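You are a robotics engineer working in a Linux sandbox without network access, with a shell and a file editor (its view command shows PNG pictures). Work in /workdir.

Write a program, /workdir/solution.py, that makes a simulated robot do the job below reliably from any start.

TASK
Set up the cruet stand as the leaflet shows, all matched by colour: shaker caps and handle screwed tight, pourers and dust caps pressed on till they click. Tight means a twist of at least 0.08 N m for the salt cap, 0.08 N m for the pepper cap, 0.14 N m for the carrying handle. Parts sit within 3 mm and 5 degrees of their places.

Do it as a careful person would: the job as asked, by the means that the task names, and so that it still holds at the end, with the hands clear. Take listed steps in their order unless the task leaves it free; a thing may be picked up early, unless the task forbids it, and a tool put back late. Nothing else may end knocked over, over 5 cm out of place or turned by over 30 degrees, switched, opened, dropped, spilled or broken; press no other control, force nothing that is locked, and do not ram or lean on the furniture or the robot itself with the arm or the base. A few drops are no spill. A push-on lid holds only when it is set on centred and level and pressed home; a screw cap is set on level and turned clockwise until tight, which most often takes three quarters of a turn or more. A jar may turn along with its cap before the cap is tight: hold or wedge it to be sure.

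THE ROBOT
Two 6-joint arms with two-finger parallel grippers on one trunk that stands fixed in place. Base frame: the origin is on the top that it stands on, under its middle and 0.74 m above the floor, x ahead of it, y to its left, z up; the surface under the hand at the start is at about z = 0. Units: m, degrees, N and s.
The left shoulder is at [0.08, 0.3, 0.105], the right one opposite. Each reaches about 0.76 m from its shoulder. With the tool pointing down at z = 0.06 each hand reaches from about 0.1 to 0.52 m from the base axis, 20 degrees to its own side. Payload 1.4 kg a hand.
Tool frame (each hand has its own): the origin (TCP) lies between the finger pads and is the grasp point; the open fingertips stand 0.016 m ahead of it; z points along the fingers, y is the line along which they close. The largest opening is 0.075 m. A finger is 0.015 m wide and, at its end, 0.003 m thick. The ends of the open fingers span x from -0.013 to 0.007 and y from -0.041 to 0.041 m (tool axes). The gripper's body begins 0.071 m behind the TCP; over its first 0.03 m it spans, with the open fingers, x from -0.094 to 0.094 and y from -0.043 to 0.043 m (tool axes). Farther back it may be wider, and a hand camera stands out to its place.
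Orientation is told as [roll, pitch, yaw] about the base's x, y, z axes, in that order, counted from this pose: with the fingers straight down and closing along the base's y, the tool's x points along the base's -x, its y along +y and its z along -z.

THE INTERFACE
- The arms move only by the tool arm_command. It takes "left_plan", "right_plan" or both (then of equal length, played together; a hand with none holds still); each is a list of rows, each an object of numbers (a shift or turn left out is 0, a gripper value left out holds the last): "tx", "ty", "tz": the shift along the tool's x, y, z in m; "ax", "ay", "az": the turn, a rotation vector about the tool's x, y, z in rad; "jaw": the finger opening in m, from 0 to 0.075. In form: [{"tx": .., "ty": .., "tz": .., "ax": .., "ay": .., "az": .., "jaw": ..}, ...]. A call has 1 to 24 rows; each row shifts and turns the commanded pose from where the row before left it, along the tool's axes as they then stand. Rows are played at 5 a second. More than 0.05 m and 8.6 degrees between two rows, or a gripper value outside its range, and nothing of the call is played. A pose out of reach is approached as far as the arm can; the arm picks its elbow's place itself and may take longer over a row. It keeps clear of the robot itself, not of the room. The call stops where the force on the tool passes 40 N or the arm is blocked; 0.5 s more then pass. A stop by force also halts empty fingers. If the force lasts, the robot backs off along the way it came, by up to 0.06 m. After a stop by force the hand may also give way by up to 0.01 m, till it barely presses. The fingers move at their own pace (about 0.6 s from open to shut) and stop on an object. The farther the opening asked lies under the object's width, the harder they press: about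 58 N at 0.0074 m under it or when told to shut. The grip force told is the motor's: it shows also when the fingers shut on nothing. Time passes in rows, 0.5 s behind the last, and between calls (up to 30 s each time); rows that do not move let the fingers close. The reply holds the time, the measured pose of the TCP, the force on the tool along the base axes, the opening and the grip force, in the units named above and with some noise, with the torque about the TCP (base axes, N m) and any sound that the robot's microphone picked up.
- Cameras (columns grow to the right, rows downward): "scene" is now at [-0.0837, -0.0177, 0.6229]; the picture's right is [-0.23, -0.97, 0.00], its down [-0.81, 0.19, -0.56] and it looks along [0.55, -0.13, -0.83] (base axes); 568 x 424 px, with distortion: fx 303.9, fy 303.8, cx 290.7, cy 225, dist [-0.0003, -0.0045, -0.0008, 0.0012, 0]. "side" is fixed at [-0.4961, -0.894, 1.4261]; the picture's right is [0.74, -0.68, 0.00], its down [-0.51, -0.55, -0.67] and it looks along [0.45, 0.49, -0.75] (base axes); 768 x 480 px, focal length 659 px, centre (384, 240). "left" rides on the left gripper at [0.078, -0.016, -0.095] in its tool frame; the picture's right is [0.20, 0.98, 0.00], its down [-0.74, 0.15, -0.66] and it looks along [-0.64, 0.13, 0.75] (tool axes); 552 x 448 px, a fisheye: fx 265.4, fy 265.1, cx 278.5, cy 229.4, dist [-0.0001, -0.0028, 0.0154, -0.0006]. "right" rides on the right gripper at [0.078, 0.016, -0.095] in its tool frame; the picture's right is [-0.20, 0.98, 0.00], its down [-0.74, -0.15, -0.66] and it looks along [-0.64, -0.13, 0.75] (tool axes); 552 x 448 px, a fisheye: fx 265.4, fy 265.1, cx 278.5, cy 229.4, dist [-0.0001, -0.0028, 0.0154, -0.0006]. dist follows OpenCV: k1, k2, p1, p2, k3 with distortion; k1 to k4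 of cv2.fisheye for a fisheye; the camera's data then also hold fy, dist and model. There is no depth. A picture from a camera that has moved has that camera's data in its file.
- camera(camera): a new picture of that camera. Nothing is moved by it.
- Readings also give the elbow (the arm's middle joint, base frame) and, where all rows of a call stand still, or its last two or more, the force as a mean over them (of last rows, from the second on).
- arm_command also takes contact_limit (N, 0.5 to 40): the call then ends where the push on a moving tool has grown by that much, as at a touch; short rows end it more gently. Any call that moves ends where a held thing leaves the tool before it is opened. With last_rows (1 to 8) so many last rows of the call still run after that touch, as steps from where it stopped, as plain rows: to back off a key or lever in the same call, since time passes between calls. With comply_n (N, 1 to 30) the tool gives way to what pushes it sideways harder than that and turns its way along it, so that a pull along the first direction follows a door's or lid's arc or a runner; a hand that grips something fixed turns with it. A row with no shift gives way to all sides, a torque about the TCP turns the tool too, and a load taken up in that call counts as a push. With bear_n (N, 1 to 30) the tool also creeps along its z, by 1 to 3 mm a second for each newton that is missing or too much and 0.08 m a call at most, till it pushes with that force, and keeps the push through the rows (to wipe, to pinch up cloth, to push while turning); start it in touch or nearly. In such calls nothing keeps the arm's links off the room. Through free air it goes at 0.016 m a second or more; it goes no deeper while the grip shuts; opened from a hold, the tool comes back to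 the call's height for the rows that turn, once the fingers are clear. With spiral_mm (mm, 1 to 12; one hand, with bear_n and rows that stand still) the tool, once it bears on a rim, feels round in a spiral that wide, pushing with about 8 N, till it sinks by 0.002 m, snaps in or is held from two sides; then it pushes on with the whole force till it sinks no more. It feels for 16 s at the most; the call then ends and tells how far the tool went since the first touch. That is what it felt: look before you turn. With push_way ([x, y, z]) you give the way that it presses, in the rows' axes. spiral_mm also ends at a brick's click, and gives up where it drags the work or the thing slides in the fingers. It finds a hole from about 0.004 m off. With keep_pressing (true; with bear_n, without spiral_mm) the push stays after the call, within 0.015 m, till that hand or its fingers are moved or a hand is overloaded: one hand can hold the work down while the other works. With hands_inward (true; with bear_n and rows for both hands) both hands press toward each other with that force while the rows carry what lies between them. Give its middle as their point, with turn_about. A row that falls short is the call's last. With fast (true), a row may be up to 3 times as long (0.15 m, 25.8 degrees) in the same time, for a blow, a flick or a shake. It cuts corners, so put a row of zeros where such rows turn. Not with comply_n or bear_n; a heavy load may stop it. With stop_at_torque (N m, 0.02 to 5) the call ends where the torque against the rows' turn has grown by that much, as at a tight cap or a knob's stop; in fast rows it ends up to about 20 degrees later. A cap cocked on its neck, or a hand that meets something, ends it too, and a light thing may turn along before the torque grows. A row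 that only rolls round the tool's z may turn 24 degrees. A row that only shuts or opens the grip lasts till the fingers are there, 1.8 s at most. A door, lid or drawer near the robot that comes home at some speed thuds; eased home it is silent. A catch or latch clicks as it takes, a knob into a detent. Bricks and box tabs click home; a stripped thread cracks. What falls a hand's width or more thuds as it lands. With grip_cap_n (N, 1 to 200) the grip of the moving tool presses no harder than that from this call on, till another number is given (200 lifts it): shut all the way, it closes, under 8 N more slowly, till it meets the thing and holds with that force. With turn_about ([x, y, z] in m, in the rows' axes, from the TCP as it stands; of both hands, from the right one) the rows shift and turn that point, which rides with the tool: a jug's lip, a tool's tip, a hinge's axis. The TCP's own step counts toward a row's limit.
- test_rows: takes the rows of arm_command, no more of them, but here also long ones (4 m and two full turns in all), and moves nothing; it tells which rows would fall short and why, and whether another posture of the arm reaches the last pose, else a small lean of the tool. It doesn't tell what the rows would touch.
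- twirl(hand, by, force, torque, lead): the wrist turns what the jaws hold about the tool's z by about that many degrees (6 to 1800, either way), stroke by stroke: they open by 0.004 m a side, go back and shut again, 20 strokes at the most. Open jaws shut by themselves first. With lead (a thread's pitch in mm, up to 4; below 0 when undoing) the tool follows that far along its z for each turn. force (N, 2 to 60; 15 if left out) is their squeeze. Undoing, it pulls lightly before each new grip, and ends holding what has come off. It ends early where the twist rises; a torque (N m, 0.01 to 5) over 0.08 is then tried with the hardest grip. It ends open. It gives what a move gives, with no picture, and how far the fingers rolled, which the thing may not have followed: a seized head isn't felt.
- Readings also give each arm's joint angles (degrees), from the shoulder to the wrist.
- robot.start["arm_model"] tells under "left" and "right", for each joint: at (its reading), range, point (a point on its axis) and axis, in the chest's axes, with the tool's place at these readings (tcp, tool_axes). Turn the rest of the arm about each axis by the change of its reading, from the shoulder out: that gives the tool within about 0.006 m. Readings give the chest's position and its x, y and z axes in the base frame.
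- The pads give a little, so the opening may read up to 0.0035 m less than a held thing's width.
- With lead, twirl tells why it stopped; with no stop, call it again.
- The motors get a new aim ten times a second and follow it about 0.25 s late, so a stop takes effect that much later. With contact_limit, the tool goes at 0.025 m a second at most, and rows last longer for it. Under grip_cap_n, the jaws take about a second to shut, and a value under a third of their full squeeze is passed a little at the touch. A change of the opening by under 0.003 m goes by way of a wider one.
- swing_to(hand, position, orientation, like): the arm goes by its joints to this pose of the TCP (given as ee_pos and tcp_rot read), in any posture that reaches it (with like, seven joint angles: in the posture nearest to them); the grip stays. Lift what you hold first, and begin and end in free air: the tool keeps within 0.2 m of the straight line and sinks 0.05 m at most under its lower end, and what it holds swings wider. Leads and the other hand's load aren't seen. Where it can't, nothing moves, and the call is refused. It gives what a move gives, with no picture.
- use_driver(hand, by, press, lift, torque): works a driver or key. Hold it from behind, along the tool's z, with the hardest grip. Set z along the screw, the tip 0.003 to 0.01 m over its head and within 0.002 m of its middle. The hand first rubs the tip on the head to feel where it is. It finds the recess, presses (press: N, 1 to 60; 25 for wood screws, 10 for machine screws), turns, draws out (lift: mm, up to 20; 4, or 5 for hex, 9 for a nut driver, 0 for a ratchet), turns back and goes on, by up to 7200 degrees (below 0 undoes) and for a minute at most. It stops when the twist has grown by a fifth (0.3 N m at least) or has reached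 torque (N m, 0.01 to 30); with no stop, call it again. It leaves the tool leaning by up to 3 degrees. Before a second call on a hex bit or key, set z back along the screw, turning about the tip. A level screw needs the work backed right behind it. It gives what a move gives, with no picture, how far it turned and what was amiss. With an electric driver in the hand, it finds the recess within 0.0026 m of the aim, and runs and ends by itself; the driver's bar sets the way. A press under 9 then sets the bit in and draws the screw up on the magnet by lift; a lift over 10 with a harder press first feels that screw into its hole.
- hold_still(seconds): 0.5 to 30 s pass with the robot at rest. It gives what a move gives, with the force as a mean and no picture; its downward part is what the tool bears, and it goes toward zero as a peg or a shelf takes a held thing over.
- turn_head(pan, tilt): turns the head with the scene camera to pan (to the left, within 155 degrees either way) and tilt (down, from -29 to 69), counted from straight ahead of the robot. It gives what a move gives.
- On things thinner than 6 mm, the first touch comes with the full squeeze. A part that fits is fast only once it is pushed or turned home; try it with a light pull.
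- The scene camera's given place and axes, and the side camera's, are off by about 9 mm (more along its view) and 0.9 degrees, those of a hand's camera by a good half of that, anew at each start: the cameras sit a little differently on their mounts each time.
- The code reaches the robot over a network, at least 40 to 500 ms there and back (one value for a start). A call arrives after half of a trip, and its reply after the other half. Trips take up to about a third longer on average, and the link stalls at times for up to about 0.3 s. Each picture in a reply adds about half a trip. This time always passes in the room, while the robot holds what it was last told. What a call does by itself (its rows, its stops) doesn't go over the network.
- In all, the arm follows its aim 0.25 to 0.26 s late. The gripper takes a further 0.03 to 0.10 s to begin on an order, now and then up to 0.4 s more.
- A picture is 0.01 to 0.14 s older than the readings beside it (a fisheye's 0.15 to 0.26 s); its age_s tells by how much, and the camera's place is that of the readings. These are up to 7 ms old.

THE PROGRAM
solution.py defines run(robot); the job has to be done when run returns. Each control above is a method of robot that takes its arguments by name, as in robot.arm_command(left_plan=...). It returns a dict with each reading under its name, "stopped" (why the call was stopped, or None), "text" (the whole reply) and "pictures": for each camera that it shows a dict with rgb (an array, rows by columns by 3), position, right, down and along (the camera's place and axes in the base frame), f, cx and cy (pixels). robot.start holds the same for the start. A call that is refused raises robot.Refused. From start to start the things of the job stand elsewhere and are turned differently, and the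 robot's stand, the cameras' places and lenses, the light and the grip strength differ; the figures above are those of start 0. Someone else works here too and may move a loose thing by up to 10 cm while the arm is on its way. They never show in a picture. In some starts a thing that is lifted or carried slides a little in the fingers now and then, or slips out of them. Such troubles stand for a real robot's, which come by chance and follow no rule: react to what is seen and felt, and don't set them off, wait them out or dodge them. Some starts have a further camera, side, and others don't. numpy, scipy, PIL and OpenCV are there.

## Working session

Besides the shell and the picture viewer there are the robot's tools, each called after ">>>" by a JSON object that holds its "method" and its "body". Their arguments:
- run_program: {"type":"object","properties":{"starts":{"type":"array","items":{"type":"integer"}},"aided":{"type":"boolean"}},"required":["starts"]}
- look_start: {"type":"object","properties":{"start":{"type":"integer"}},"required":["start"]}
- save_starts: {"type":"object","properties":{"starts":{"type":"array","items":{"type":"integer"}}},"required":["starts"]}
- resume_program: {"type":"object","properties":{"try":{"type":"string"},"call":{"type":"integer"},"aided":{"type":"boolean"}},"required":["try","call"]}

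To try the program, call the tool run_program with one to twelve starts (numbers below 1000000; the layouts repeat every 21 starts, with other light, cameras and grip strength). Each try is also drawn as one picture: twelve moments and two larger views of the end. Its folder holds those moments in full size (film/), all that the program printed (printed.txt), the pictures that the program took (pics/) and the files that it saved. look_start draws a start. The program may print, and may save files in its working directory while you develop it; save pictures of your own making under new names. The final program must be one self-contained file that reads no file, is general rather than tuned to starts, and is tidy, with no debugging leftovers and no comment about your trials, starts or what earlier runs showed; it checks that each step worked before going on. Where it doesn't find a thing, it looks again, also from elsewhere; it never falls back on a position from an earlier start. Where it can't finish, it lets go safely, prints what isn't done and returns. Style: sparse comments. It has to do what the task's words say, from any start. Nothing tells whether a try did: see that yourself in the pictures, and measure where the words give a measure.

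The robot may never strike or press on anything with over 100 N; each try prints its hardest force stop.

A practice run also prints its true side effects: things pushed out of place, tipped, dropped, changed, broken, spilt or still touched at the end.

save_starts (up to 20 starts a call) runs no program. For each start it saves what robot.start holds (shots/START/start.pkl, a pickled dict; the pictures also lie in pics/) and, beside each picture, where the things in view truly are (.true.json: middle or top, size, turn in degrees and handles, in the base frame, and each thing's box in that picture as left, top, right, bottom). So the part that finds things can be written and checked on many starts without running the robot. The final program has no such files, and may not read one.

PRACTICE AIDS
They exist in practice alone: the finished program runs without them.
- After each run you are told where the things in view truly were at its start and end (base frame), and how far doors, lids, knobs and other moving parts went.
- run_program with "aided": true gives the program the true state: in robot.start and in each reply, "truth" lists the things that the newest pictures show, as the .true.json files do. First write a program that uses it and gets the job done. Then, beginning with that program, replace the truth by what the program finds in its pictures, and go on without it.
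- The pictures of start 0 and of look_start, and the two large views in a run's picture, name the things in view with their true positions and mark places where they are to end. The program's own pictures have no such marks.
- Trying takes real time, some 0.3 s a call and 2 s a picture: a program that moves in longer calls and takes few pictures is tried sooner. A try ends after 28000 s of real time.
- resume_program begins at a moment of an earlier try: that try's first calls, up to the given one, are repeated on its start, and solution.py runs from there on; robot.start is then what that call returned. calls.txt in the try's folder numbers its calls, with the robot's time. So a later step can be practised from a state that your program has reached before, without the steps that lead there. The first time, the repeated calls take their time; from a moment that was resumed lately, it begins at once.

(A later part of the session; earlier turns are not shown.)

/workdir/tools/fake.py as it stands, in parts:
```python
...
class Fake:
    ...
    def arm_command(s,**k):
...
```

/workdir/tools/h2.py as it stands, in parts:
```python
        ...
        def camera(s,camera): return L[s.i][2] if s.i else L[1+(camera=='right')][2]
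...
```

```bash
cd /workdir && awk 'NR>=255 && NR<=420' runs/026_start273/calls.txt | awk '{printf "%s:%s:%s ", $1,$2,substr($4,1,3)} END{print ""}'; cat tools/pv.py
```

```text
255:457.4:cam 256:460.2:arm 257:460.6:cam 258:462.6:arm 259:465.1:arm 260:468.0:arm 261:470.6:arm 262:471.5:arm 263:472.3:swi 264:473.7:arm 265:474.9:arm 266:476.7:arm 267:477.2:cam 268:481.4:arm 269:482.5:arm 270:485.2:arm 271:485.6:cam 272:485.8:cam 273:487.2:arm 274:488.9:arm 275:489.4:cam 276:492.2:arm 277:492.7:cam 278:494.7:arm 279:496.5:arm 280:497.0:cam 281:500.9:arm 282:501.4:cam 283:502.3:cam 284:502.4:cam 285:504.7:arm 286:505.7:arm 287:511.5:arm 288:513.0:arm 289:513.4:cam 290:513.5:cam 291:516.0:arm 292:518.0:arm 293:520.0:arm 294:522.0:arm 295:524.0:arm 296:524.8:swi 297:526.8:arm 298:528.8:arm 299:529.3:cam 300:529.4:cam 301:532.5:arm 302:534.5:arm 303:536.5:arm 304:536.9:cam 305:537.1:cam 306:540.5:arm 307:542.5:arm 308:543.0:cam 309:543.1:cam 310:546.7:arm 311:548.5:arm 312:549.9:arm 313:550.9:arm 314:552.7:arm 315:553.2:cam 316:553.3:cam 317:559.7:arm 318:561.1:arm 319:561.9:arm 320:567.0:arm 321:567.4:cam 322:570.2:arm 323:570.7:cam 324:572.7:arm 325:575.1:arm 326:577.5:arm 327:580.0:arm 328:582.4:arm 329:584.8:arm 330:587.2:arm 331:588.6:arm 332:589.4:arm 333:590.2:swi 334:592.0:arm 335:592.5:cam 336:594.0:arm 337:599.5:arm 338:601.1:arm 339:601.5:cam 340:604.3:arm 341:604.8:cam 342:607.4:arm 343:607.8:cam 344:610.3:arm 345:610.7:cam 346:612.7:arm 347:615.1:arm 348:617.6:arm 349:620.0:arm 350:622.4:arm 351:624.8:arm 352:627.2:arm 353:628.6:arm 354:630.0:arm 355:631.9:arm 356:632.3:cam 357:634.0:arm 358:634.9:swi 359:640.4:arm 360:642.4:arm 361:642.9:cam 362:645.7:arm 363:646.2:cam 364:648.8:arm 365:649.2:cam 366:651.6:arm 367:652.1:cam 368:654.1:arm 369:656.5:arm 370:658.9:arm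 371:661.4:arm 372:663.8:arm 373:666.2:arm 374:668.6:arm 375:670.2:arm 376:671.6:arm 377:672.6:arm 378:674.4:arm 379:674.9:cam 380:676.4:arm 381:677.3:swi 382:682.7:arm 383:684.7:arm 384:685.1:cam 385:688.0:arm 386:688.4:cam 387:691.0:arm 388:691.5:cam 389:693.5:arm 390:695.9:arm 391:698.3:arm 392:700.7:arm 393:703.1:arm 394:705.5:arm 395:708.0:arm 396:709.6:arm 397:711.0:arm 398:712.0:arm 399:713.8:arm 400:714.2:cam 401:715.9:arm 402:721.4:arm 403:723.4:arm 404:723.9:cam 405:724.9:swi 406:727.5:arm 407:727.9:cam 408:729.9:arm 409:732.4:arm 410:734.8:arm 411:737.2:arm 412:739.6:arm 413:742.0:arm 414:743.9:arm 415:745.3:arm 416:746.4:arm 417:748.2:arm 418:748.6:cam 419:752.2:arm 420:755.8:arm 
"""pv.py RUN cols call[:half:cx:cy]...: the program's pictures taken at or just before these calls"""
import sys,glob,cv2,numpy as np,os
def pics(run):
    calls=[l.split() for l in open(f'/workdir/runs/{run}/calls.txt')]
    cams=[int(c[0]) for c in calls if c[3]=='camera']
    files=sorted([f for f in glob.glob(f'/workdir/runs/{run}/pics/*.png') if not os.path.basename(f).startswith('000')],key=lambda f:int(os.path.basename(f).split('_')[0]))
    return calls,cams,files
if __name__=='__main__':
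    ims=[]
    for a in sys.argv[2:]:
        if a.startswith('r'): run=a[1:]; calls,cams,files=pics(run); assert len(cams)==len(files),(len(cams),len(files)); continue
        c,*crop=map(int,a.split(':')); k=max(i for i,x in enumerate(cams) if x<=c); im=cv2.imread(files[k])
        if 'scene' not in files[k]: im=im[::-1,::-1]
        if crop: h,x,y=crop; im=im[max(y-h*3//4,0):y+h*3//4,max(x-h,0):x+h]
        im=cv2.resize((255*(im/255.)**.75).astype(np.uint8),(420,320),interpolation=cv2.INTER_AREA if not crop else cv2.INTER_CUBIC)
        cv2.putText(im,f"{run[-3:]} #{cams[k]} {calls[cams[k]-1][1]}s {os.path.basename(files[k])[4:-4]}",(4,16),0,.5,(0,255,255),1); ims.append(im)
    n=int(sys.argv[1])
    while len(ims)%n: ims.append(ims[0]*0)
    cv2.imwrite('/workdir/out/m.png',np.vstack([np.hstack(ims[i:i+n]) for i in range(0,len(ims),n)]))
```

```bash
cd /workdir && cat src/arm.py; cat src/dev.py; cat src/main.py; cat build.sh final.sh
```

```text
# ---- Moving an arm

class Trouble(Exception):
    pass


class Refusal(Trouble):
    pass


def read_pose(reply, side):
    roll, pitch, yaw = reply[side + '_tcp_rot']
    return pose(reply[side + '_ee_pos'], rotz(yaw) @ roty(pitch) @ rotx(roll) @ DOWN)


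class Arm(Linkage):
    OPEN = 0.075
    STIFFNESS = vec(80, 80, 80, 10, 10, 10)
    DRAG = np.radians([0.35, 0.85, 0.85, 0.85, 0.65, 0.6])
    SAG = np.radians([0, -0.15, -0.1, 0, 0, 0])

    def __init__(self, bench, side):
        start = bench.robot.start
        chest = pose(start['chest position'], np.array(start['chest axes']).T)
        chain = Chain(start['arm_model'][side], chest)
        super().__init__(bench.belief, chain, chain.ik(read_pose(start, side))[0])
        self.bench, self.side, self.width = bench, side, start[side + '_width']
        self.outward = np.sign(chain.foot[1])
        self.lag = self.DRAG * (1, 1, 1, -1, 1, 1)
        self.aim, self.load, self.grip, self.held = None, None, None, 0.0
        self.played, self.caution, self.ahead = 0, 0.007, []
        self.camera = Body(self.belief)
        self.mount = inv(read_pose(start, side)) @ Picture(start['pictures'][side]).given
        self.camera.put(self.pose() @ self.mount, spread(4, 4, 0.35, 0.35), self)
        self.fingers = [Body(self.belief, finger_shape(sign), 'finger') for sign in (1, -1)]
        self.take(start)

    def take(self, reply):
        self.moved_to(self.chain.ik(read_pose(reply, self.side))[0])
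        self.width, self.joints = reply[self.side + '_width'], list(reply[self.side + '_joint angles'])
        for finger, sign in zip(self.fingers, (1, -1)):
            finger.carrier, finger.local = self, pose((0, sign * self.width / 2, 0))

    def hand_balls(self, jaw):
        finger = FINGER_BALLS + (0, jaw / 2, 0, 0)
        lens, root = self.camera.local[:3, 3] - 0.011 * self.camera.local[:3, 2], vec(-0.015, 0, -0.125)
        stalk = [(*(root + s * (lens - root)), 0.008) for s in (0.2, 0.35, 0.5, 0.65, 0.8)]
        return np.vstack([finger, finger * (1, -1, 1, 1), PALM_BALLS, stalk, (*lens, 0.019)])

    def link_balls(self, q):
        _, p, axes = self.chain.frames(q)
        back = unit(np.cross(p[..., 3, :] - p[..., 2, :], axes[..., 2, :]))
        centres = [p[..., 1, :] + s * (p[..., 2, :] - p[..., 1, :]) for s in (0.2, 0.4, 0.6, 0.8, 1)]
        centres += [p[..., 2, :] + s * (p[..., 3, :] - p[..., 2, :]) + 0.05 * (1 - s) * back for s in (0.17, 0.34, 0.5, 0.67, 0.84, 1)]
        centres += [(p[..., 3, :] + p[..., 4, :]) / 2 - 0.035 * axes[..., 4, :], p[..., 4, :] - 0.058 * axes[..., 4, :]]
        return np.stack(centres, -2), vec(45, 42, 42, 48, 55, 50, 42, 40, 38, 38, 44, 42, 46) / 1000

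    def balls(self, q):
        hand, (centres, radii) = self.hand_balls(self.width), self.link_balls(q)
        return np.vstack([np.c_[apply(self.chain.fk(q), hand[:, :3]), hand[:, 3]], np.c_[centres, radii]])

    def freedom(self, q, jaw):
        """How far the postures are from where the robot holds the hand off its shoulder, or has the wrist right above it."""
        T, points, _ = self.chain.frames(q - self.error(self.q))
        hand = self.hand_balls(jaw)[::-1]
        hand = np.vstack([hand[:24], hand[24::3]])
        P, foot = apply(T, hand[:, :3]), self.chain.foot
        shoulder = np.stack([points[:, 1], (points[:, 1] + foot) / 2 - 0.028 * UP], 1)
        low = (FOOTING.distance(P.reshape(-1, 3) - foot).reshape(len(q), -1) - hand[:, 3]).min(1) - 0.025
        room = np.minimum(low, ball_gap(P, hand[:, 3], shoulder, vec(0.048, 0.048))) - self.caution
        return np.minimum(room, norm((points[:, 4] - foot)[:, :2], axis=1) - 0.03)

    def call(self, name, **arguments):
        reply = self.bench.call(name, **arguments)
        self.caution += 0.002 * ("robot's body" in reply['text'])
        if reply['stopped'] or 'out of reach' in reply['text']:
            self.aim = None
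        if self.load and abs(self.width - self.held) > 0.003:
            self.held = self.width
            raise Trouble(f'the {self.load.name} has slipped ' + ('out of' if self.width < 0.002 else 'in') + ' the fingers')
        return reply

    def anchor(self):
        """Rows count from the commanded pose, which creeps and which only a swing sets to a known value."""
        T = self.chain.fk(self.chain.limited(self.q + self.bias(self.q)))
        R = T[:3, :3] @ DOWN
        angles = np.degrees([np.arctan2(R[2, 1], R[2, 2]), -np.arcsin(R[2, 0]), np.arctan2(R[1, 0], R[0, 0])])
        try:
            self.call('swing_to', hand=self.side, position=T[:3, 3].tolist(), orientation=angles.tolist(), like=self.joints)
        except Refusal:
            T = self.chain.fk(self.q)
        self.aim, self.played = T, 0

    def play(self, commands, push=0.0):
        if self.aim is None or self.played > 12 and not push:
            self.anchor()
        rows, self.played = [], self.played + 1
        for T in self.chain.fk(self.chain.limited(np.array(commands))):
            distance, angle = gap(self.aim, T)
            for left in range(int(max(distance / 0.049, angle / 8.5)) + 1, 0, -1):
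                step = between(self.aim, T, 1 / left)
                E = inv(self.aim) @ step
                rows.append(dict(zip(('tx', 'ty', 'tz', 'ax', 'ay', 'az'), np.r_[E[:3, 3], logm(E[:3, :3])].tolist())))
                self.aim = step
        for k in range(0, len(rows), 24):
            reply = self.call('arm_command', **{self.side + '_plan': rows[k:k + 24]})
            if self.aim is None:
                break
        return reply

    def bias(self, q, push=0.0, at=None):
        """How far the joints must be commanded ahead to bear the load and to press down with push at a tool point."""
        T = self.chain.fk(q)
        torque = np.zeros(6)
        if self.load:
            torque += self.load.weight * self.chain.jacobian(q, apply(T @ self.load.local, self.load.shape.middle))[2]
        if push:
            torque -= push * self.chain.jacobian(q, apply(T, at))[2]
        return self.SAG + torque / self.STIFFNESS

    def commands(self, postures, push=0.0, at=None):
        readings = np.array([q - self.error(q) for q in postures])
        moving = np.clip(np.diff([self.q, *readings], axis=0) / np.radians(0.15), -1, 1)
        return [q + self.DRAG * m + self.bias(q, push, at) for q, m in zip(readings, moving)]

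    def pace(self, path, speed):
        """The path cut into rows, gently started and ended."""
        T = self.chain.fk(path)
        steps = [max(gap(a, b)[0] / 0.04, gap(a, b)[1] / 7, np.degrees(np.abs(d).max()) / 10)
                 for a, b, d in zip(T, T[1:], np.diff(path, axis=0))]
        done = np.r_[0, np.cumsum(steps)] + 1e-9 * np.arange(len(path))
        count = int(done[-1] / speed) + 3
        rate = np.minimum(np.minimum(np.arange(count), np.arange(count)[::-1]) + 1, 3) / 3
        return np.stack([np.interp(np.cumsum(rate) / rate.sum() * done[-1], done, joint) for joint in path.T], 1)

    def follow(self, paths, speed=1.0, push=0.0, at=None):
        commands = self.commands(np.vstack([self.pace(path, speed) for path in paths]), push, at)
        return self.play(commands + commands[-1:], push)

    def solve(self, T):
        q, margin = self.chain.ik(T)
        if margin < 0:
            raise Trouble(f'the {self.side} hand cannot reach there')
        return q

    def eased(self, goals):
        """Postures for those of the goals that can be reached, with the tool leaned outward as little as that takes."""
        found = []
        for T in goals:
            axis = np.cross(unit((T[:3, 3] - self.chain.foot) * (1, 1, 0)), UP)
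            q, margins = self.chain.ik(pose(T[:3, 3], [expm(axis * np.radians(a)) @ T[:3, :3] for a in range(0, 70, 2)]))
            found += list(q[margins > 1.5][:1])
        return found

    def lifted(self, q, dz):
        """The posture in which the shoulder alone has raised the load by dz."""
        foot = apply(self.chain.fk(q), self.load.local[:3, 3])
        return q + np.eye(6)[1] * dz / self.chain.jacobian(q, foot)[2, 1]

    def line(self, goal, start=None):
        start = self.pose() if start is None else start
        path, margins = self.chain.ik(np.array([between(start, goal, s) for s in np.linspace(0, 1, 9)]))
        if margins[1:].min() < min(0.3, margins[0]):
            raise Trouble(f'the {self.side} hand cannot reach there')
        return path

    def glide(self, goal, speed=0.3, **options):
        return self.follow([self.line(goal)], speed, **options)

    def pass_through(self, goals, speed):
        postures = self.eased(goals)
        if postures:
            self.follow([np.array([self.posture(), *postures])], speed)

    def ease(self):
        """Take the strain off the joints but for a light push, so that nothing is pulled out of its seat."""
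        rest = self.q + self.bias(self.q, 1.5, np.zeros(3))
        start = rest if self.aim is None else self.chain.ik(self.aim)[0]
        self.play(np.linspace(start, rest, 5)[1:], True)

    def set_jaw(self, jaw, force=200):
        self.call('arm_command', **{self.side + '_plan': [{'jaw': float(min(jaw, self.OPEN))}]}, grip_cap_n=force)

    def settle(self, goal, at, tolerance=0.0005):
        """Work the joints past their friction until the tool point at is level with where the goal posture has it."""
        goal = goal - self.error(goal)
        J = self.chain.jacobian(goal, apply(self.chain.fk(goal), at))
        way = vec(1, 1, 1, -1, 1, 1)
        lag, moving, wanted = self.lag, np.ones(6, bool), goal
        for _ in range(7):
            rest = self.q + self.bias(self.q)
            end = np.where(moving, wanted + self.bias(goal) + lag, rest)
            back = np.where(moving, end - way * (2 * self.DRAG + np.radians(0.8)), rest)
            self.play([back] * 3 + [back + (end - back) * s for s in (1 / 3, 2 / 3, 1, 1)])
            lag[:] = np.clip(lag + 0.7 * moving * np.clip(wanted - self.q, -0.01, 0.01), -0.028, 0.028)
            miss = (goal - self.q) * (1, 0, 1, 1, 1, 1)
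            off = J[:2] @ miss
            if np.degrees(norm(J[3:] @ miss)) > 1.2:
                moving, wanted = np.ones(6, bool), goal
            elif norm(off) < tolerance:
                break
            else:
                fix = np.zeros(6)
                fix[3:5] = np.linalg.lstsq(J[:2, 3:5], off, rcond=0.1)[0]
                moving, wanted = np.abs(fix) * norm(J[:2], axis=0) > 0.6 * tolerance, self.q + fix
            tolerance *= 1.07
        return norm(off)


# ---- development only
import pickle, re, os, traceback


class Logged:
    def __init__(s, robot):
        s.r = robot; s.start = robot.start; s.Refused = robot.Refused; s.log = [('start', {}, packed(robot.start))]; s.truth = {}; s.note(robot.start); s.t = 0

    def note(s, r):
        for t in r.get('truth', []): s.truth[t['name']] = t
        s.t = r.get('time_s', getattr(s, 't', 0)); s.last = r if 'time_s' in r else s.last

    def __getattr__(s, name):
        def f(**k):
            try:
                r = getattr(s.r, name)(**k)
            except s.Refused as e:
                s.log.append((name, k, {'refused': str(e)})); print('REFUSED', name, e); raise
            s.log.append((name, k, packed(r))); s.note(r); odd(name, r)
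            return r
        return f

    def save(s):
        pickle.dump(s.log, open('log.pkl', 'wb'))


def packed(r):
    r = dict(r)
    if 'pictures' in r: r['pictures'] = {c: dict(p, rgb=cv2.imencode('.png', p['rgb'])[1]) for c, p in r['pictures'].items()}
    return r


def errors(job, truth):
    b = job.bench
    if not b.base.known(): return 'no base'
    B, out = b.base.pose(), []
    TB = true_pose(truth['cruet base'], b.base) if 'cruet base' in truth else None
    for t in job.finder.things:
        tag = ''.join(w[0] for w in t.name.split()) + t.name[-1] + ('*' if t in job.finder.sure else ':')
        if not t.known(): out.append(tag + '--'); continue
        if t.name not in truth or TB is None: out.append(tag + '%.2f' % t.fit); continue
        d = 1000 * norm(apply(inv(B), t.centre()) - apply(inv(TB), truth[t.name]['centre'])); dt = tilt_of(t.pose()) - truth[t.name]['tilt']
        out.append(f"{tag}{d:.0f}" + (f"/t{dt:.0f}" if abs(dt) > 6 else ''))
    return ' '.join(out)


np.set_printoptions(suppress=True, precision=2, linewidth=220)


def true_pose(t, body):
    tilt, yaw = t.get('tilt', 0), t['yaw']
    if 'base' in t['name'] or 'board' in t['name']:
        return pose((t['centre'][0], t['centre'][1], t['foot_top_z'][0]), rotz(yaw + 90))
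    R = rotz(yaw) @ (rotx(tilt) if 'handle' in t['name'] else roty(tilt))
    if 'cap' in t['name'] and 8 < tilt < 45 and t['centre'][2] < 0.025: R = roty(-tilt)
    return pose(np.array(t['centre']) - R @ body.shape.middle, R)


def from_truth(job, truth):
    b = job.bench
    b.board.put(true_pose(truth['cruet board'], b.board), spread(8, 0.5, 0.05, 1))
    b.base.put(true_pose(truth['cruet base'], b.base), spread(1, 0.2, 0.05, 0.5), b.board)
    for s in job.seats:
        t = s.thing; T = true_pose(truth[t.name], t)
        t.put(T, spread(5, 0.2, 0.1, 5) if tilt_of(T) < 1 or tilt_of(T) > 179 else spread(5, 3, 8, 10), b.board)


DEV = {}


def odd(name, r):
    if name == 'camera': return
    lines = [l for l in r['text'].split('\n') if not re.match(r'(time_s|left_|right_|chest|head pan|truth|(left|right) joints allow|stops so far|heard)', l) and l.strip()]
    if lines or r['stopped'] or r.get('heard'): trace('   TEXT', (r['stopped'] or ' / '.join(lines))[:110], r.get('heard') or '')


def trace(*a, seat=None, level=0, **k):
    if 'robot' not in DEV: return
    r = DEV['robot']; extra = ''
    if 'finder' in k:
        b = k['finder'].bench; extra = errors(DEV['job'], r.truth) + ' cpu%.0f' % time.process_time()
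        r.log[-1][2]['overlay'] = [(s.body.name, s.uv.astype(np.float32), s.judge().support, s.filled, s.share) for s in b.belief.sightings(k['finder'].views[-1:], b.scene(), b.scene())]
    if seat and not seat.thing.known(): seat = None
    if seat and seat.thing.name in r.truth and (seat.host.name in r.truth or seat.host.name == 'base'):
        m = seat.miss(); t, h = r.truth[seat.thing.name], r.truth[seat.host.name if seat.host.name != 'base' else 'cruet base']
        H = true_pose(dict(h, tilt=0), seat.host); S = H @ seat.local
        d = (np.array(t['centre']) - apply(S, seat.thing.shape.middle)) * 1000
        e = (seat.thing.centre() - apply(seat.pose(), seat.thing.shape.middle)) * 1000
        extra = f"| est {e.round(1)} t{tilt_of(m):.1f} y{yaw_of(m):.1f} true {d.round(0)} t{t['tilt']} y{wrap(t['yaw'] - h['yaw']):.0f}"
    elif seat:
        m = seat.miss(); extra = f"| est {(m[:3, 3] * 1000).round(1)} t{tilt_of(m):.1f} y{yaw_of(m):.1f}"
    print(f"[{len(r.log) - 1} {r.t:.0f}s]", *[np.round(x, 1) if isinstance(x, (np.ndarray, float)) else x for x in a], extra, file=DEV['out'], flush=True)


def hook(robot):
    DEV['robot'] = robot = Logged(robot); DEV['out'] = open('trace.txt', 'w'); depth = [0]
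    look = Bench.look
    print('env', {k: v for k, v in os.environ.items() if 'THREAD' in k}, file=DEV['out'])

    def plain(x):
        if isinstance(x, (Body, Linkage)): return ('member', x.belief.members.index(x))
        if isinstance(x, Grip): return ('grip', vars(x))
        if isinstance(x, (list, tuple)): return ('list', [plain(y) for y in x])
        return ('raw', x)

    def record(cls, name):
        f = getattr(cls, name)

        def g(self, *a, **k):
            if not depth[0]:
                robot.log[-1][2].setdefault('events', []).append((cls.__name__, name, plain(self) if cls is Body else plain(a[0].grip) if cls is Job else None, plain(a), {n: plain(v) for n, v in k.items()}))
            depth[0] += 1
            try: return f(self, *a, **k)
            finally: depth[0] -= 1
        setattr(cls, name, g)

    def logged_look(self, *cameras, **k):
        out = look(self, *cameras, **k); log = robot.log
        for k, view in enumerate(DEV['views']):
            mine = [s for s in out if s.view is view]
            log[len(log) - len(cameras) + k][2]['overlay'] = [(s.body.name, s.uv.astype(np.float32), s.support, s.filled, s.share) for s in mine]
            if quality(mine) < 0.42: trace('   POOR VIEW', k, '%.2f' % quality(mine))
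        return out
    Bench.look = logged_look
    views_from = Bench.views_from
    def vf(self, *a):
        DEV['views'] = views_from(self, *a); return DEV['views']
    Bench.views_from = vf
    for cls, names in ((Job, ('attach', 'detach')), (Body, ('loosen', 'put')), (Bench, ('look', 'views_from'))):
        for name in names: record(cls, name)
    return robot


def run(robot):
    cv2.setNumThreads(1)
    robot = hook(robot)  # trace(
    job = Job(robot)
    DEV['job'] = job  # trace(
    try:
        job.work()
    except Exception as trouble:
        print(trouble)
        traceback.print_exc()  # trace(
    job.finish()
    robot.save()  # trace(
#!/bin/sh
cd /workdir/src && for f in "$@"; do cat $f.py; done > /workdir/solution.py
#!/bin/sh
cd /workdir/src && cat head.py geo.py vision.py parts.py belief.py arm.py bench.py things.py plan.py find.py job.py main.py | grep -vE '^ *trace\(|# trace\($' > /workdir/solution.py
```

```bash
cd /workdir
cat > solution.py <<'E'
import numpy as np


def show(tag, r):
    t = {x['name']: x for x in r.get('truth', [])}
    print(tag, r['stopped'], r.get('left_joint angles'), r.get('left_torque'), r.get('left_wrist_force'), r.get('left_width'),
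          [(n, t[n]['yaw'], t[n]['centre']) for n in ('salt cap', 'salt shaker') if n in t])


def run(robot):
    print(robot.start['text'])
    show('start', robot.start)
    show('cam', robot.camera(camera='left'))
    for k in range(14):
        r = robot.arm_command(left_plan=[{'az': np.radians(5)}, {}])
        show(k, r)
        if r['stopped']:
            print(r['text'])
        show('   cam', robot.camera(camera='left'))
E
```

```text
(no output)
```

>>> {"method": "resume_program", "body": {"try": "026_start273", "call": 262, "aided": true}}

```text
start 273: the program ran to its end; ended at 488 s after 29 calls; force stops 0; side effects: none; picture: runs/027_start273/film.png
truly, at the start (base frame, m): oil cruet middle [0.49, 0.109, 0.071], turned 72.0 degrees; vinegar cruet middle [0.438, -0.201, 0.071], turned 30.0 degrees; salt shaker middle [0.361, 0.124, 0.047], turned -57.0 degrees; pepper shaker middle [0.396, -0.271, 0.047], turned 63.0 degrees; oil pourer middle [0.484, 0.285, 0.039], turned -79.0 degrees; oil dust cap middle [0.313, 0.208, 0.023], turned 167.0 degrees; vinegar pourer middle [0.484, -0.353, 0.039], turned -62.0 degrees; vinegar dust cap middle [0.324, -0.286, 0.023], turned 16.0 degrees; salt cap middle [0.225, 0.16, 0.02], turned -128.0 degrees; pepper cap middle [0.244, -0.252, 0.02], turned -33.0 degrees; carrying handle middle [0.244, -0.463, 0.113], turned -2.0 degrees; cruet base middle [0.407, -0.038, 0.032], turned -90.0 degrees; cruet board middle [0.367, -0.038, 0.019], turned -90.0 degrees; red striped towel middle [0.355, 0.582, 0.019], its own corners [[0.329, 0.669, 0.013], [0.264, 0.549, 0.001], [0.342, 0.473, 0.002], [0.528, 0.622, 0.002]], 31% lying open; cruet leaflet middle [0.661, -0.004,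 0.133], turned -91.0 degrees
truly, at the end (base frame, m): oil cruet middle [0.49, 0.109, 0.071], turned 72.0 degrees; vinegar cruet middle [0.438, -0.201, 0.071], turned 29.0 degrees; salt shaker middle [0.367, 0.02, 0.057], turned -2.0 degrees; pepper shaker middle [0.366, -0.095, 0.057], turned 0.0 degrees; oil pourer middle [0.484, 0.285, 0.039], turned -79.0 degrees; oil dust cap middle [0.313, 0.208, 0.023], turned 167.0 degrees; vinegar pourer middle [0.484, -0.353, 0.039], turned -63.0 degrees; vinegar dust cap middle [0.324, -0.286, 0.023], turned 16.0 degrees; salt cap middle [0.367, 0.02, 0.087], turned 61.0 degrees; pepper cap middle [0.244, -0.252, 0.02], turned -33.0 degrees; carrying handle middle [0.244, -0.463, 0.113], turned -2.0 degrees; cruet base middle [0.407, -0.038, 0.032], turned -90.0 degrees; cruet board middle [0.367, -0.038, 0.019], turned -90.0 degrees; cruet leaflet middle [0.661, -0.004, 0.133], turned -91.0 degrees
one None None None [('salt cap', 61.0, [0.367, 0.019, 0.088]), ('salt shaker', -2.0, [0.367, 0.02, 0.057])]
6 None [44.0, 20.7, 0.0, 86.8, 59.9, 88.2, -45.2] [-0.05, 0.07, 0.07] [6.1, -4.1, 3.4] 0.0 [('salt cap', 61.0, [0.367, 0.019, 0.088]), ('salt shaker', -2.0, [0.367, 0.019, 0.057])]
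   cam None None None None None [('salt cap', 61.0, [0.367, 0.019, 0.088]), ('salt shaker', -2.0, [0.367, 0.019, 0.057])]
7 None [44.6, 20.2, 0.0, 88.2, 59.4, 88.2, -49.8] [0.07, 0.08, 0.08] [7.4, -6.3, 2.0] 0.0 [('salt cap', 61.0, [0.367, 0.02, 0.087]), ('salt shaker', -2.0, [0.367, 0.02, 0.057])]
   cam None None None None None [('salt cap', 61.0, [0.367, 0.02, 0.087]), ('salt shaker', -2.0, [0.367, 0.02, 0.057])]
8 None [44.8, 19.9, 0.0, 89.1, 58.9, 88.2, -54.4] [0.03, 0.07, 0.09] [6.2, -6.0, 2.1] 0.0 [('salt cap', 61.0, [0.367, 0.02, 0.087]), ('salt shaker', -2.0, [0.367, 0.02, 0.057])]
   cam None None None None None [('salt cap', 61.0, [0.367, 0.02, 0.087]), ('salt shaker', -2.0, [0.367, 0.02, 0.057])]
9 None [45.1, 18.9, 0.0, 90.5, 58.4, 88.2, -59.3] [0.08, 0.06, 0.06] [7.2, -5.1, 2.1] 0.0 [('salt cap', 61.0, [0.367, 0.02, 0.087]), ('salt shaker', -2.0, [0.367, 0.02, 0.057])]
   cam None None None None None [('salt cap', 61.0, [0.367, 0.02, 0.087]), ('salt shaker', -2.0, [0.367, 0.02, 0.057])]
10 None [45.5, 18.2, 0.0, 92.0, 57.6, 88.2, -63.7] [0.05, 0.11, 0.09] [7.5, -5.9, 2.0] 0.0 [('salt cap', 61.0, [0.367, 0.02, 0.087]), ('salt shaker', -2.0, [0.367, 0.02, 0.057])]
   cam None None None None None [('salt cap', 61.0, [0.367, 0.02, 0.087]), ('salt shaker', -2.0, [0.367, 0.02, 0.057])]
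11 None [45.7, 17.3, 0.0, 93.1, 57.2, 88.2, -68.6] [0.04, 0.09, 0.06] [5.4, -5.4, 1.4] 0.0 [('salt cap', 61.0, [0.367, 0.02, 0.087]), ('salt shaker', -2.0, [0.367, 0.02, 0.057])]
   cam None None None None None [('salt cap', 61.0, [0.367, 0.02, 0.087]), ('salt shaker', -2.0, [0.367, 0.02, 0.057])]
12 None [45.9, 16.5, 0.0, 94.1, 57.0, 88.2, -73.4] [0.1, 0.08, 0.08] [7.1, -5.1, 2.5] 0.0 [('salt cap', 61.0, [0.367, 0.02, 0.087]), ('salt shaker', -2.0, [0.367, 0.02, 0.057])]
   cam None None None None None [('salt cap', 61.0, [0.367, 0.02, 0.087]), ('salt shaker', -2.0, [0.367, 0.02, 0.057])]
13 None [46.1, 15.9, 0.0, 95.4, 56.5, 88.2, -78.1] [0.06, 0.13, 0.06] [5.6, -4.8, 1.3] 0.0 [('salt cap', 61.0, [0.367, 0.02, 0.087]), ('salt shaker', -2.0, [0.367, 0.02, 0.057])]
   cam None None None None None [('salt cap', 61.0, [0.367, 0.02, 0.087]), ('salt shaker', -2.0, [0.367, 0.02, 0.057])]
```

```bash
cd /workdir && head -40 runs/027_start273/printed.txt | cut -c1-400; python3 tools/pv.py 4 r026_start273 241 251 255 257 267 && cp out/m.png out/m1.png; ls runs/027_start273/pics | head
```

```text
time_s: 471.5
left_ee_pos: [0.3527, 0.0468, 0.0957]
left_tcp_rot: [0.9, -13.8, -56.4]
left_wrist_force: [-0.6, 0.2, 0.3]
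left_torque: [0.0, -0.02, -0.06]
left_width: 0.0
left_gripper_force: 44.5
left_joint angles: [41.3, 22.3, 0.0, 83.6, 60.6, 87.3, -14.7]
left_elbow: [0.15, 0.221, 0.3489]
right_ee_pos: [0.2355, -0.361, 0.2926]
right_tcp_rot: [0.3, -42.2, -18.8]
right_wrist_force: [0.4, -0.1, 0.6]
right_torque: [-0.02, 0.02, -0.02]
right_width: 0.0481
right_gripper_force: 0.0
right_joint angles: [-19.9, -33.3, 0.0, 93.3, 77.9, 89.0, -0.8]
right_elbow: [-0.0581, -0.2569, 0.3261]
left joints allow a turn about the tool's z of: [100.0, -140.0]
chest position: [0.0, 0.0001, 0.105]
chest axes: [[1.0, 0.0, 0.0], [0.0, 1.0, 0.0], [0.0, 0.0, 1.0]]
head pan, tilt: [0.1, 60.1]
stopped in row 2 (left hand): the held thing left the tool; the commanded pose is now the measured one
start stopped in row 2 (left hand): the held thing left the tool; the commanded pose is now the measured one [41.3, 22.3, 0.0, 83.6, 60.6, 87.3, -14.7] [0.0, -0.02, -0.06] [-0.6, 0.2, 0.3] 0.0 [('salt cap', 61.0, [0.368, 0.018, 0.088]), ('salt shaker', -2.0, [0.367, 0.019, 0.058])]
cam None None None None None [('salt cap', 61.0, [0.368, 0.018, 0.088]), ('salt shaker', -2.0, [0.367, 0.019, 0.058])]
0 None [41.5, 22.3, 0.0, 83.6, 60.6, 87.3, -18.0] [-0.03, -0.01, 0.05] [1.9, -1.5, 1.3] 0.0 [('salt cap', 61.0, [0.369, 0.019, 0.088]), ('salt shaker', -2.0, [0.368, 0.02, 0.058])]
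   cam None None None None None [('salt cap', 61.0, [0.369, 0.019, 0.088]), ('salt shaker', -2.0, [0.368, 0.02, 0.058])]
1 None [41.9, 22.3, 0.0, 83.7, 60.6, 87.3, -22.1] [-0.09, -0.1, 0.04] [2.8, -1.9, 2.3] 0.0 [('salt cap', 61.0, [0.369, 0.019, 0.088]), ('salt shaker', -2.0, [0.368, 0.019, 0.058])]
   cam None None None None None [('salt cap', 61.0, [0.369, 0.019, 0.088]), ('salt shaker', -2.0, [0.368, 0.019, 0.058])]
2 None [42.3, 22.0, 0.0, 84.3, 60.7, 87.4, -26.7] [-0.12, -0.03, 0.08] [6.1, -4.8, 4.1] 0.0 [('salt cap', 61.0, [0.367, 0.019, 0.088]), ('salt shaker', -2.0, [0.367, 0.02, 0.057])]
   cam None None None None None [('salt cap', 61.0, [0.367, 0.019, 0.088]), ('salt shaker', -2.0, [0.367, 0.02, 0.057])]
3 None [42.7, 21.8, 0.0, 84.6, 60.7, 87.8, -31.4] [-0.11, 0.06, 0.07] [6.5, -3.3, 4.6] 0.0 [('salt cap', 61.0, [0.367, 0.02, 0.087]), ('salt shaker', -2.0, [0.367, 0.02, 0.057])]
   cam None None None None None [('salt cap', 61.0, [0.367, 0.02, 0.087]), ('salt shaker', -2.0, [0.367, 0.02, 0.057])]
4 None [43.2, 21.5, 0.0, 85.3, 60.5, 88.0, -35.9] [-0.06, 0.08, 0.08] [6.7, -3.9, 3.7] 0.0 [('salt cap', 61.0, [0.367, 0.02, 0.087]), ('salt shaker', -2.0, [0.367, 0.02, 0.057])]
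   cam None None None None None [('salt cap', 61.0, [0.367, 0.02, 0.087]), ('salt shaker', -2.0, [0.367, 0.02, 0.057])]
5 None [43.6, 21.2, 0.0, 86.0, 60.3, 88.1, -40.3] [-0.04, 0.06, 0.09] [7.1, -3.9, 3.2] 0.0 [('salt cap', 61.0, [0.367, 0.019, 0.088]), ('salt shaker', -2.0, [0.367, 0.02, 0.057])]
   cam None None None None None [('salt cap', 61.0, [0.367, 0.019, 0.088]), ('salt shaker', -2.0, [0.367, 0.02, 0.057])]
6 None [44.0, 20.7, 0.0, 86.8, 59.9, 88.2, -45.2] [-0.05, 0.07, 0.07] [6.1, -4.1, 3.4] 0.0 [('salt cap', 61.0, [0.367, 0.019, 0.088]), ('salt shaker', -2.0, [0.367, 0.019, 0.057])]
   cam None None None None None [('salt cap', 61.0, [0.367, 0.019, 0.088]), ('salt shaker', -2.0, [0.367, 0.019, 0.057])]
7 None [44.6, 20.2, 0.0, 88.2, 59.4, 88.2, -49.8] [0.07, 0.08, 0.08] [7.4, -6.3, 2.0] 0.0 [('salt cap', 61.0, [0.367, 0.02, 0.087]), ('salt shaker', -2.0, [0.367, 0.02, 0.057])]
   cam None None None None None [('salt cap', 61.0, [0.367, 0.02, 0.087]), ('salt shaker', -2.0, [0.367, 0.02, 0.057])]
304_left.json
304_left.png
306_left.json
306_left.png
308_left.json
308_left.png
310_left.json
310_left.png
312_left.json
312_left.png
```

View /workdir/out/m1.png

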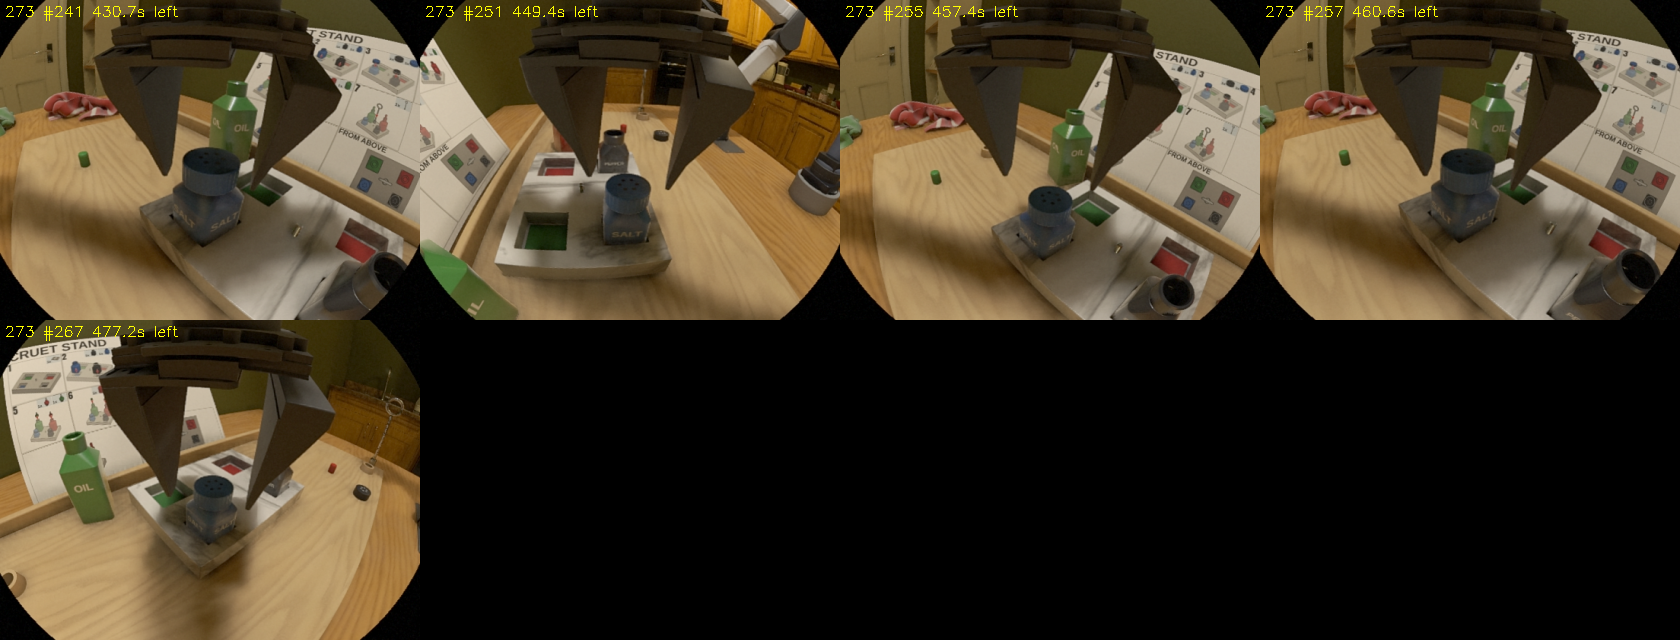

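```bash
cd /workdir && cat > solution.py <<'E'
import numpy as np


def run(robot):
    r = robot.start
    print([(k, r.get(k)) for k in ('stopped', 'left_ee_pos', 'left_tcp_rot', 'left_joint angles', 'left_torque', 'left_wrist_force', 'left_width', 'left_gripper_force')])
    t = {x['name']: x for x in robot.camera(camera='left').get('truth', [])}
    print([(n, t[n]['yaw'], t[n]['centre'], t[n].get('tilt')) for n in ('salt cap', 'salt shaker') if n in t])
E
grep -n "SEATED_GRIPS" -A6 src/things.py src/plan.py | head -60; grep -n "def close_on" -A22 src/job.py; grep -n "def release" -A16 src/job.py; grep -n "def plan_stroke" -A40 src/plan.py
```

```text
src/things.py:46:SEATED_GRIPS = {'cap': grips((6,), (0, 10, 20, 30), 10, 35), 'pourer': grips((35,), STEEP, 10, 10.7, span=26),
src/things.py-47-                'handle': grips((105, 95), (70, 80), 75, 7.8, ahead=5, span=14)}
src/things.py-48-RING_GRIPS = grips((176,), (20, 30, 40, 50, 60), 30, 6, 180, -4, 52)
src/things.py-49-
src/things.py-50-
src/things.py-51-class Thing(Body):
src/things.py-52-    def __init__(self, belief, name, kind, colour):
157:    def close_on(self, arm, thing, squeeze):
158-        arm.set_jaw(0, squeeze)
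159-        trace('width', arm.width * 1000, arm.grip.width * 1000)
160-        if not -0.0045 < arm.width - arm.grip.width < 0.003 + 0.2 * (arm.grip.span - arm.grip.width) * bool(arm.grip.period):
161-            raise Trouble(f'the {thing.name} is not well between the fingers')
162-
163-    def attach(self, arm, thing):
164-        """Take it that the closing fingers have centred the thing and squared it up."""
165-        grip, L = arm.grip, inv(arm.pose()) @ thing.pose()
166-        contact = apply(L, (grip.height + 0.005) * UP) * (1, 0, 1)
167-        axis = unit(L[:3, 2] * (1, 0, 1))
168-        R = expm(np.cross(L[:3, 2], axis)) @ L[:3, :3]
169-        if grip.period:
170-            R = R @ rotz(wrap(np.degrees(np.arctan2(-R[1, 0], R[1, 1])), grip.period))
171-        thing.put(arm.pose() @ pose(contact - (grip.height + 0.005) * axis, R), np.r_[0.0015, 0.0006, 0.0015, np.radians([1, 2, 1])], arm)
172-        arm.load, arm.held = thing, arm.width
173-
174-    def pick(self, arm, thing, grip, hold):
175-        bench = self.bench
176-        trace('pick', arm.side, grip.lean, grip.height * 1000)
177-        thing.tried.append((arm, grip))
178-        thing.axis = thing.pose()[:3, 2]
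179-        thing.loosen(spread(1, 0, 0, 1))
212:    def release(self, arm):
213-        arm.ease()
214-        arm.set_jaw(max(arm.grip.opening(False), arm.width))
215-        arm.grip = None
216-        arm.pass_through([backed(arm.pose(), STANDOFF * k / 5) for k in range(1, 6)], 0.5)
217-
218-    def put_down(self, arm, T):
219-        bench, thing = self.bench, arm.load
220-        T = T @ best_spin(bench, arm, T, 0.03)
221-        bench.travel(arm, arm.solve(raised(T, 0.03) @ inv(thing.local)))
222-        try:
223-            self.check_hold(arm)
224-        except Trouble as trouble:
225-            print(trouble)
226-        arm.glide(raised(T, -0.002) @ inv(thing.local), 0.12, push=1, at=apply(thing.local, thing.shape.middle))
227-        self.detach(arm, bench.resting(thing.shape, T[:3, :3], thing.centre()), spread(3, 0.5, 1, 5), bench.board)
228-        thing.axis = T[:3, 2]
112:def plan_stroke(bench, seat, grips):
113-    """The arm, grip and tool pose (from the seat, at no height) that begin the longest clockwise stroke, and its angle."""
114-    best = (0,)
115-    for cost, arm, grip in ways_to_hold(bench, seat.thing, grips):
116-        holds = grip.tools(yaw_of(seat.miss()) * bool(grip.period) - np.arange(0, 360, 10))
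117-        costs = np.tile(rate(bench, arm, seat.thing, seat.level(), inv(rotation(yaw_of(seat.miss()))) @ holds, grip.opening(), 0.0), 2)
118-        for start in (0, 1, 17, 18, 19, 35) if grip.period else range(36):
119-            run = costs[start:start + (5 if grip.period else 20)]
120-            count = np.argmin(np.r_[run < 4.5, False])
121-            worth = count > 1 and 10 + count - 2 * cost - 2 * run[:count].mean() - abs(wrap(start, 18)) * bool(grip.period)
122-            if worth > best[0]:
123-                best = worth, arm, grip, holds[start], 10 * (count - 1)
124-    if len(best) == 1:
125-        raise Trouble(f'there is no room to turn the {seat.thing.name}')
126-    return best[1:]
```

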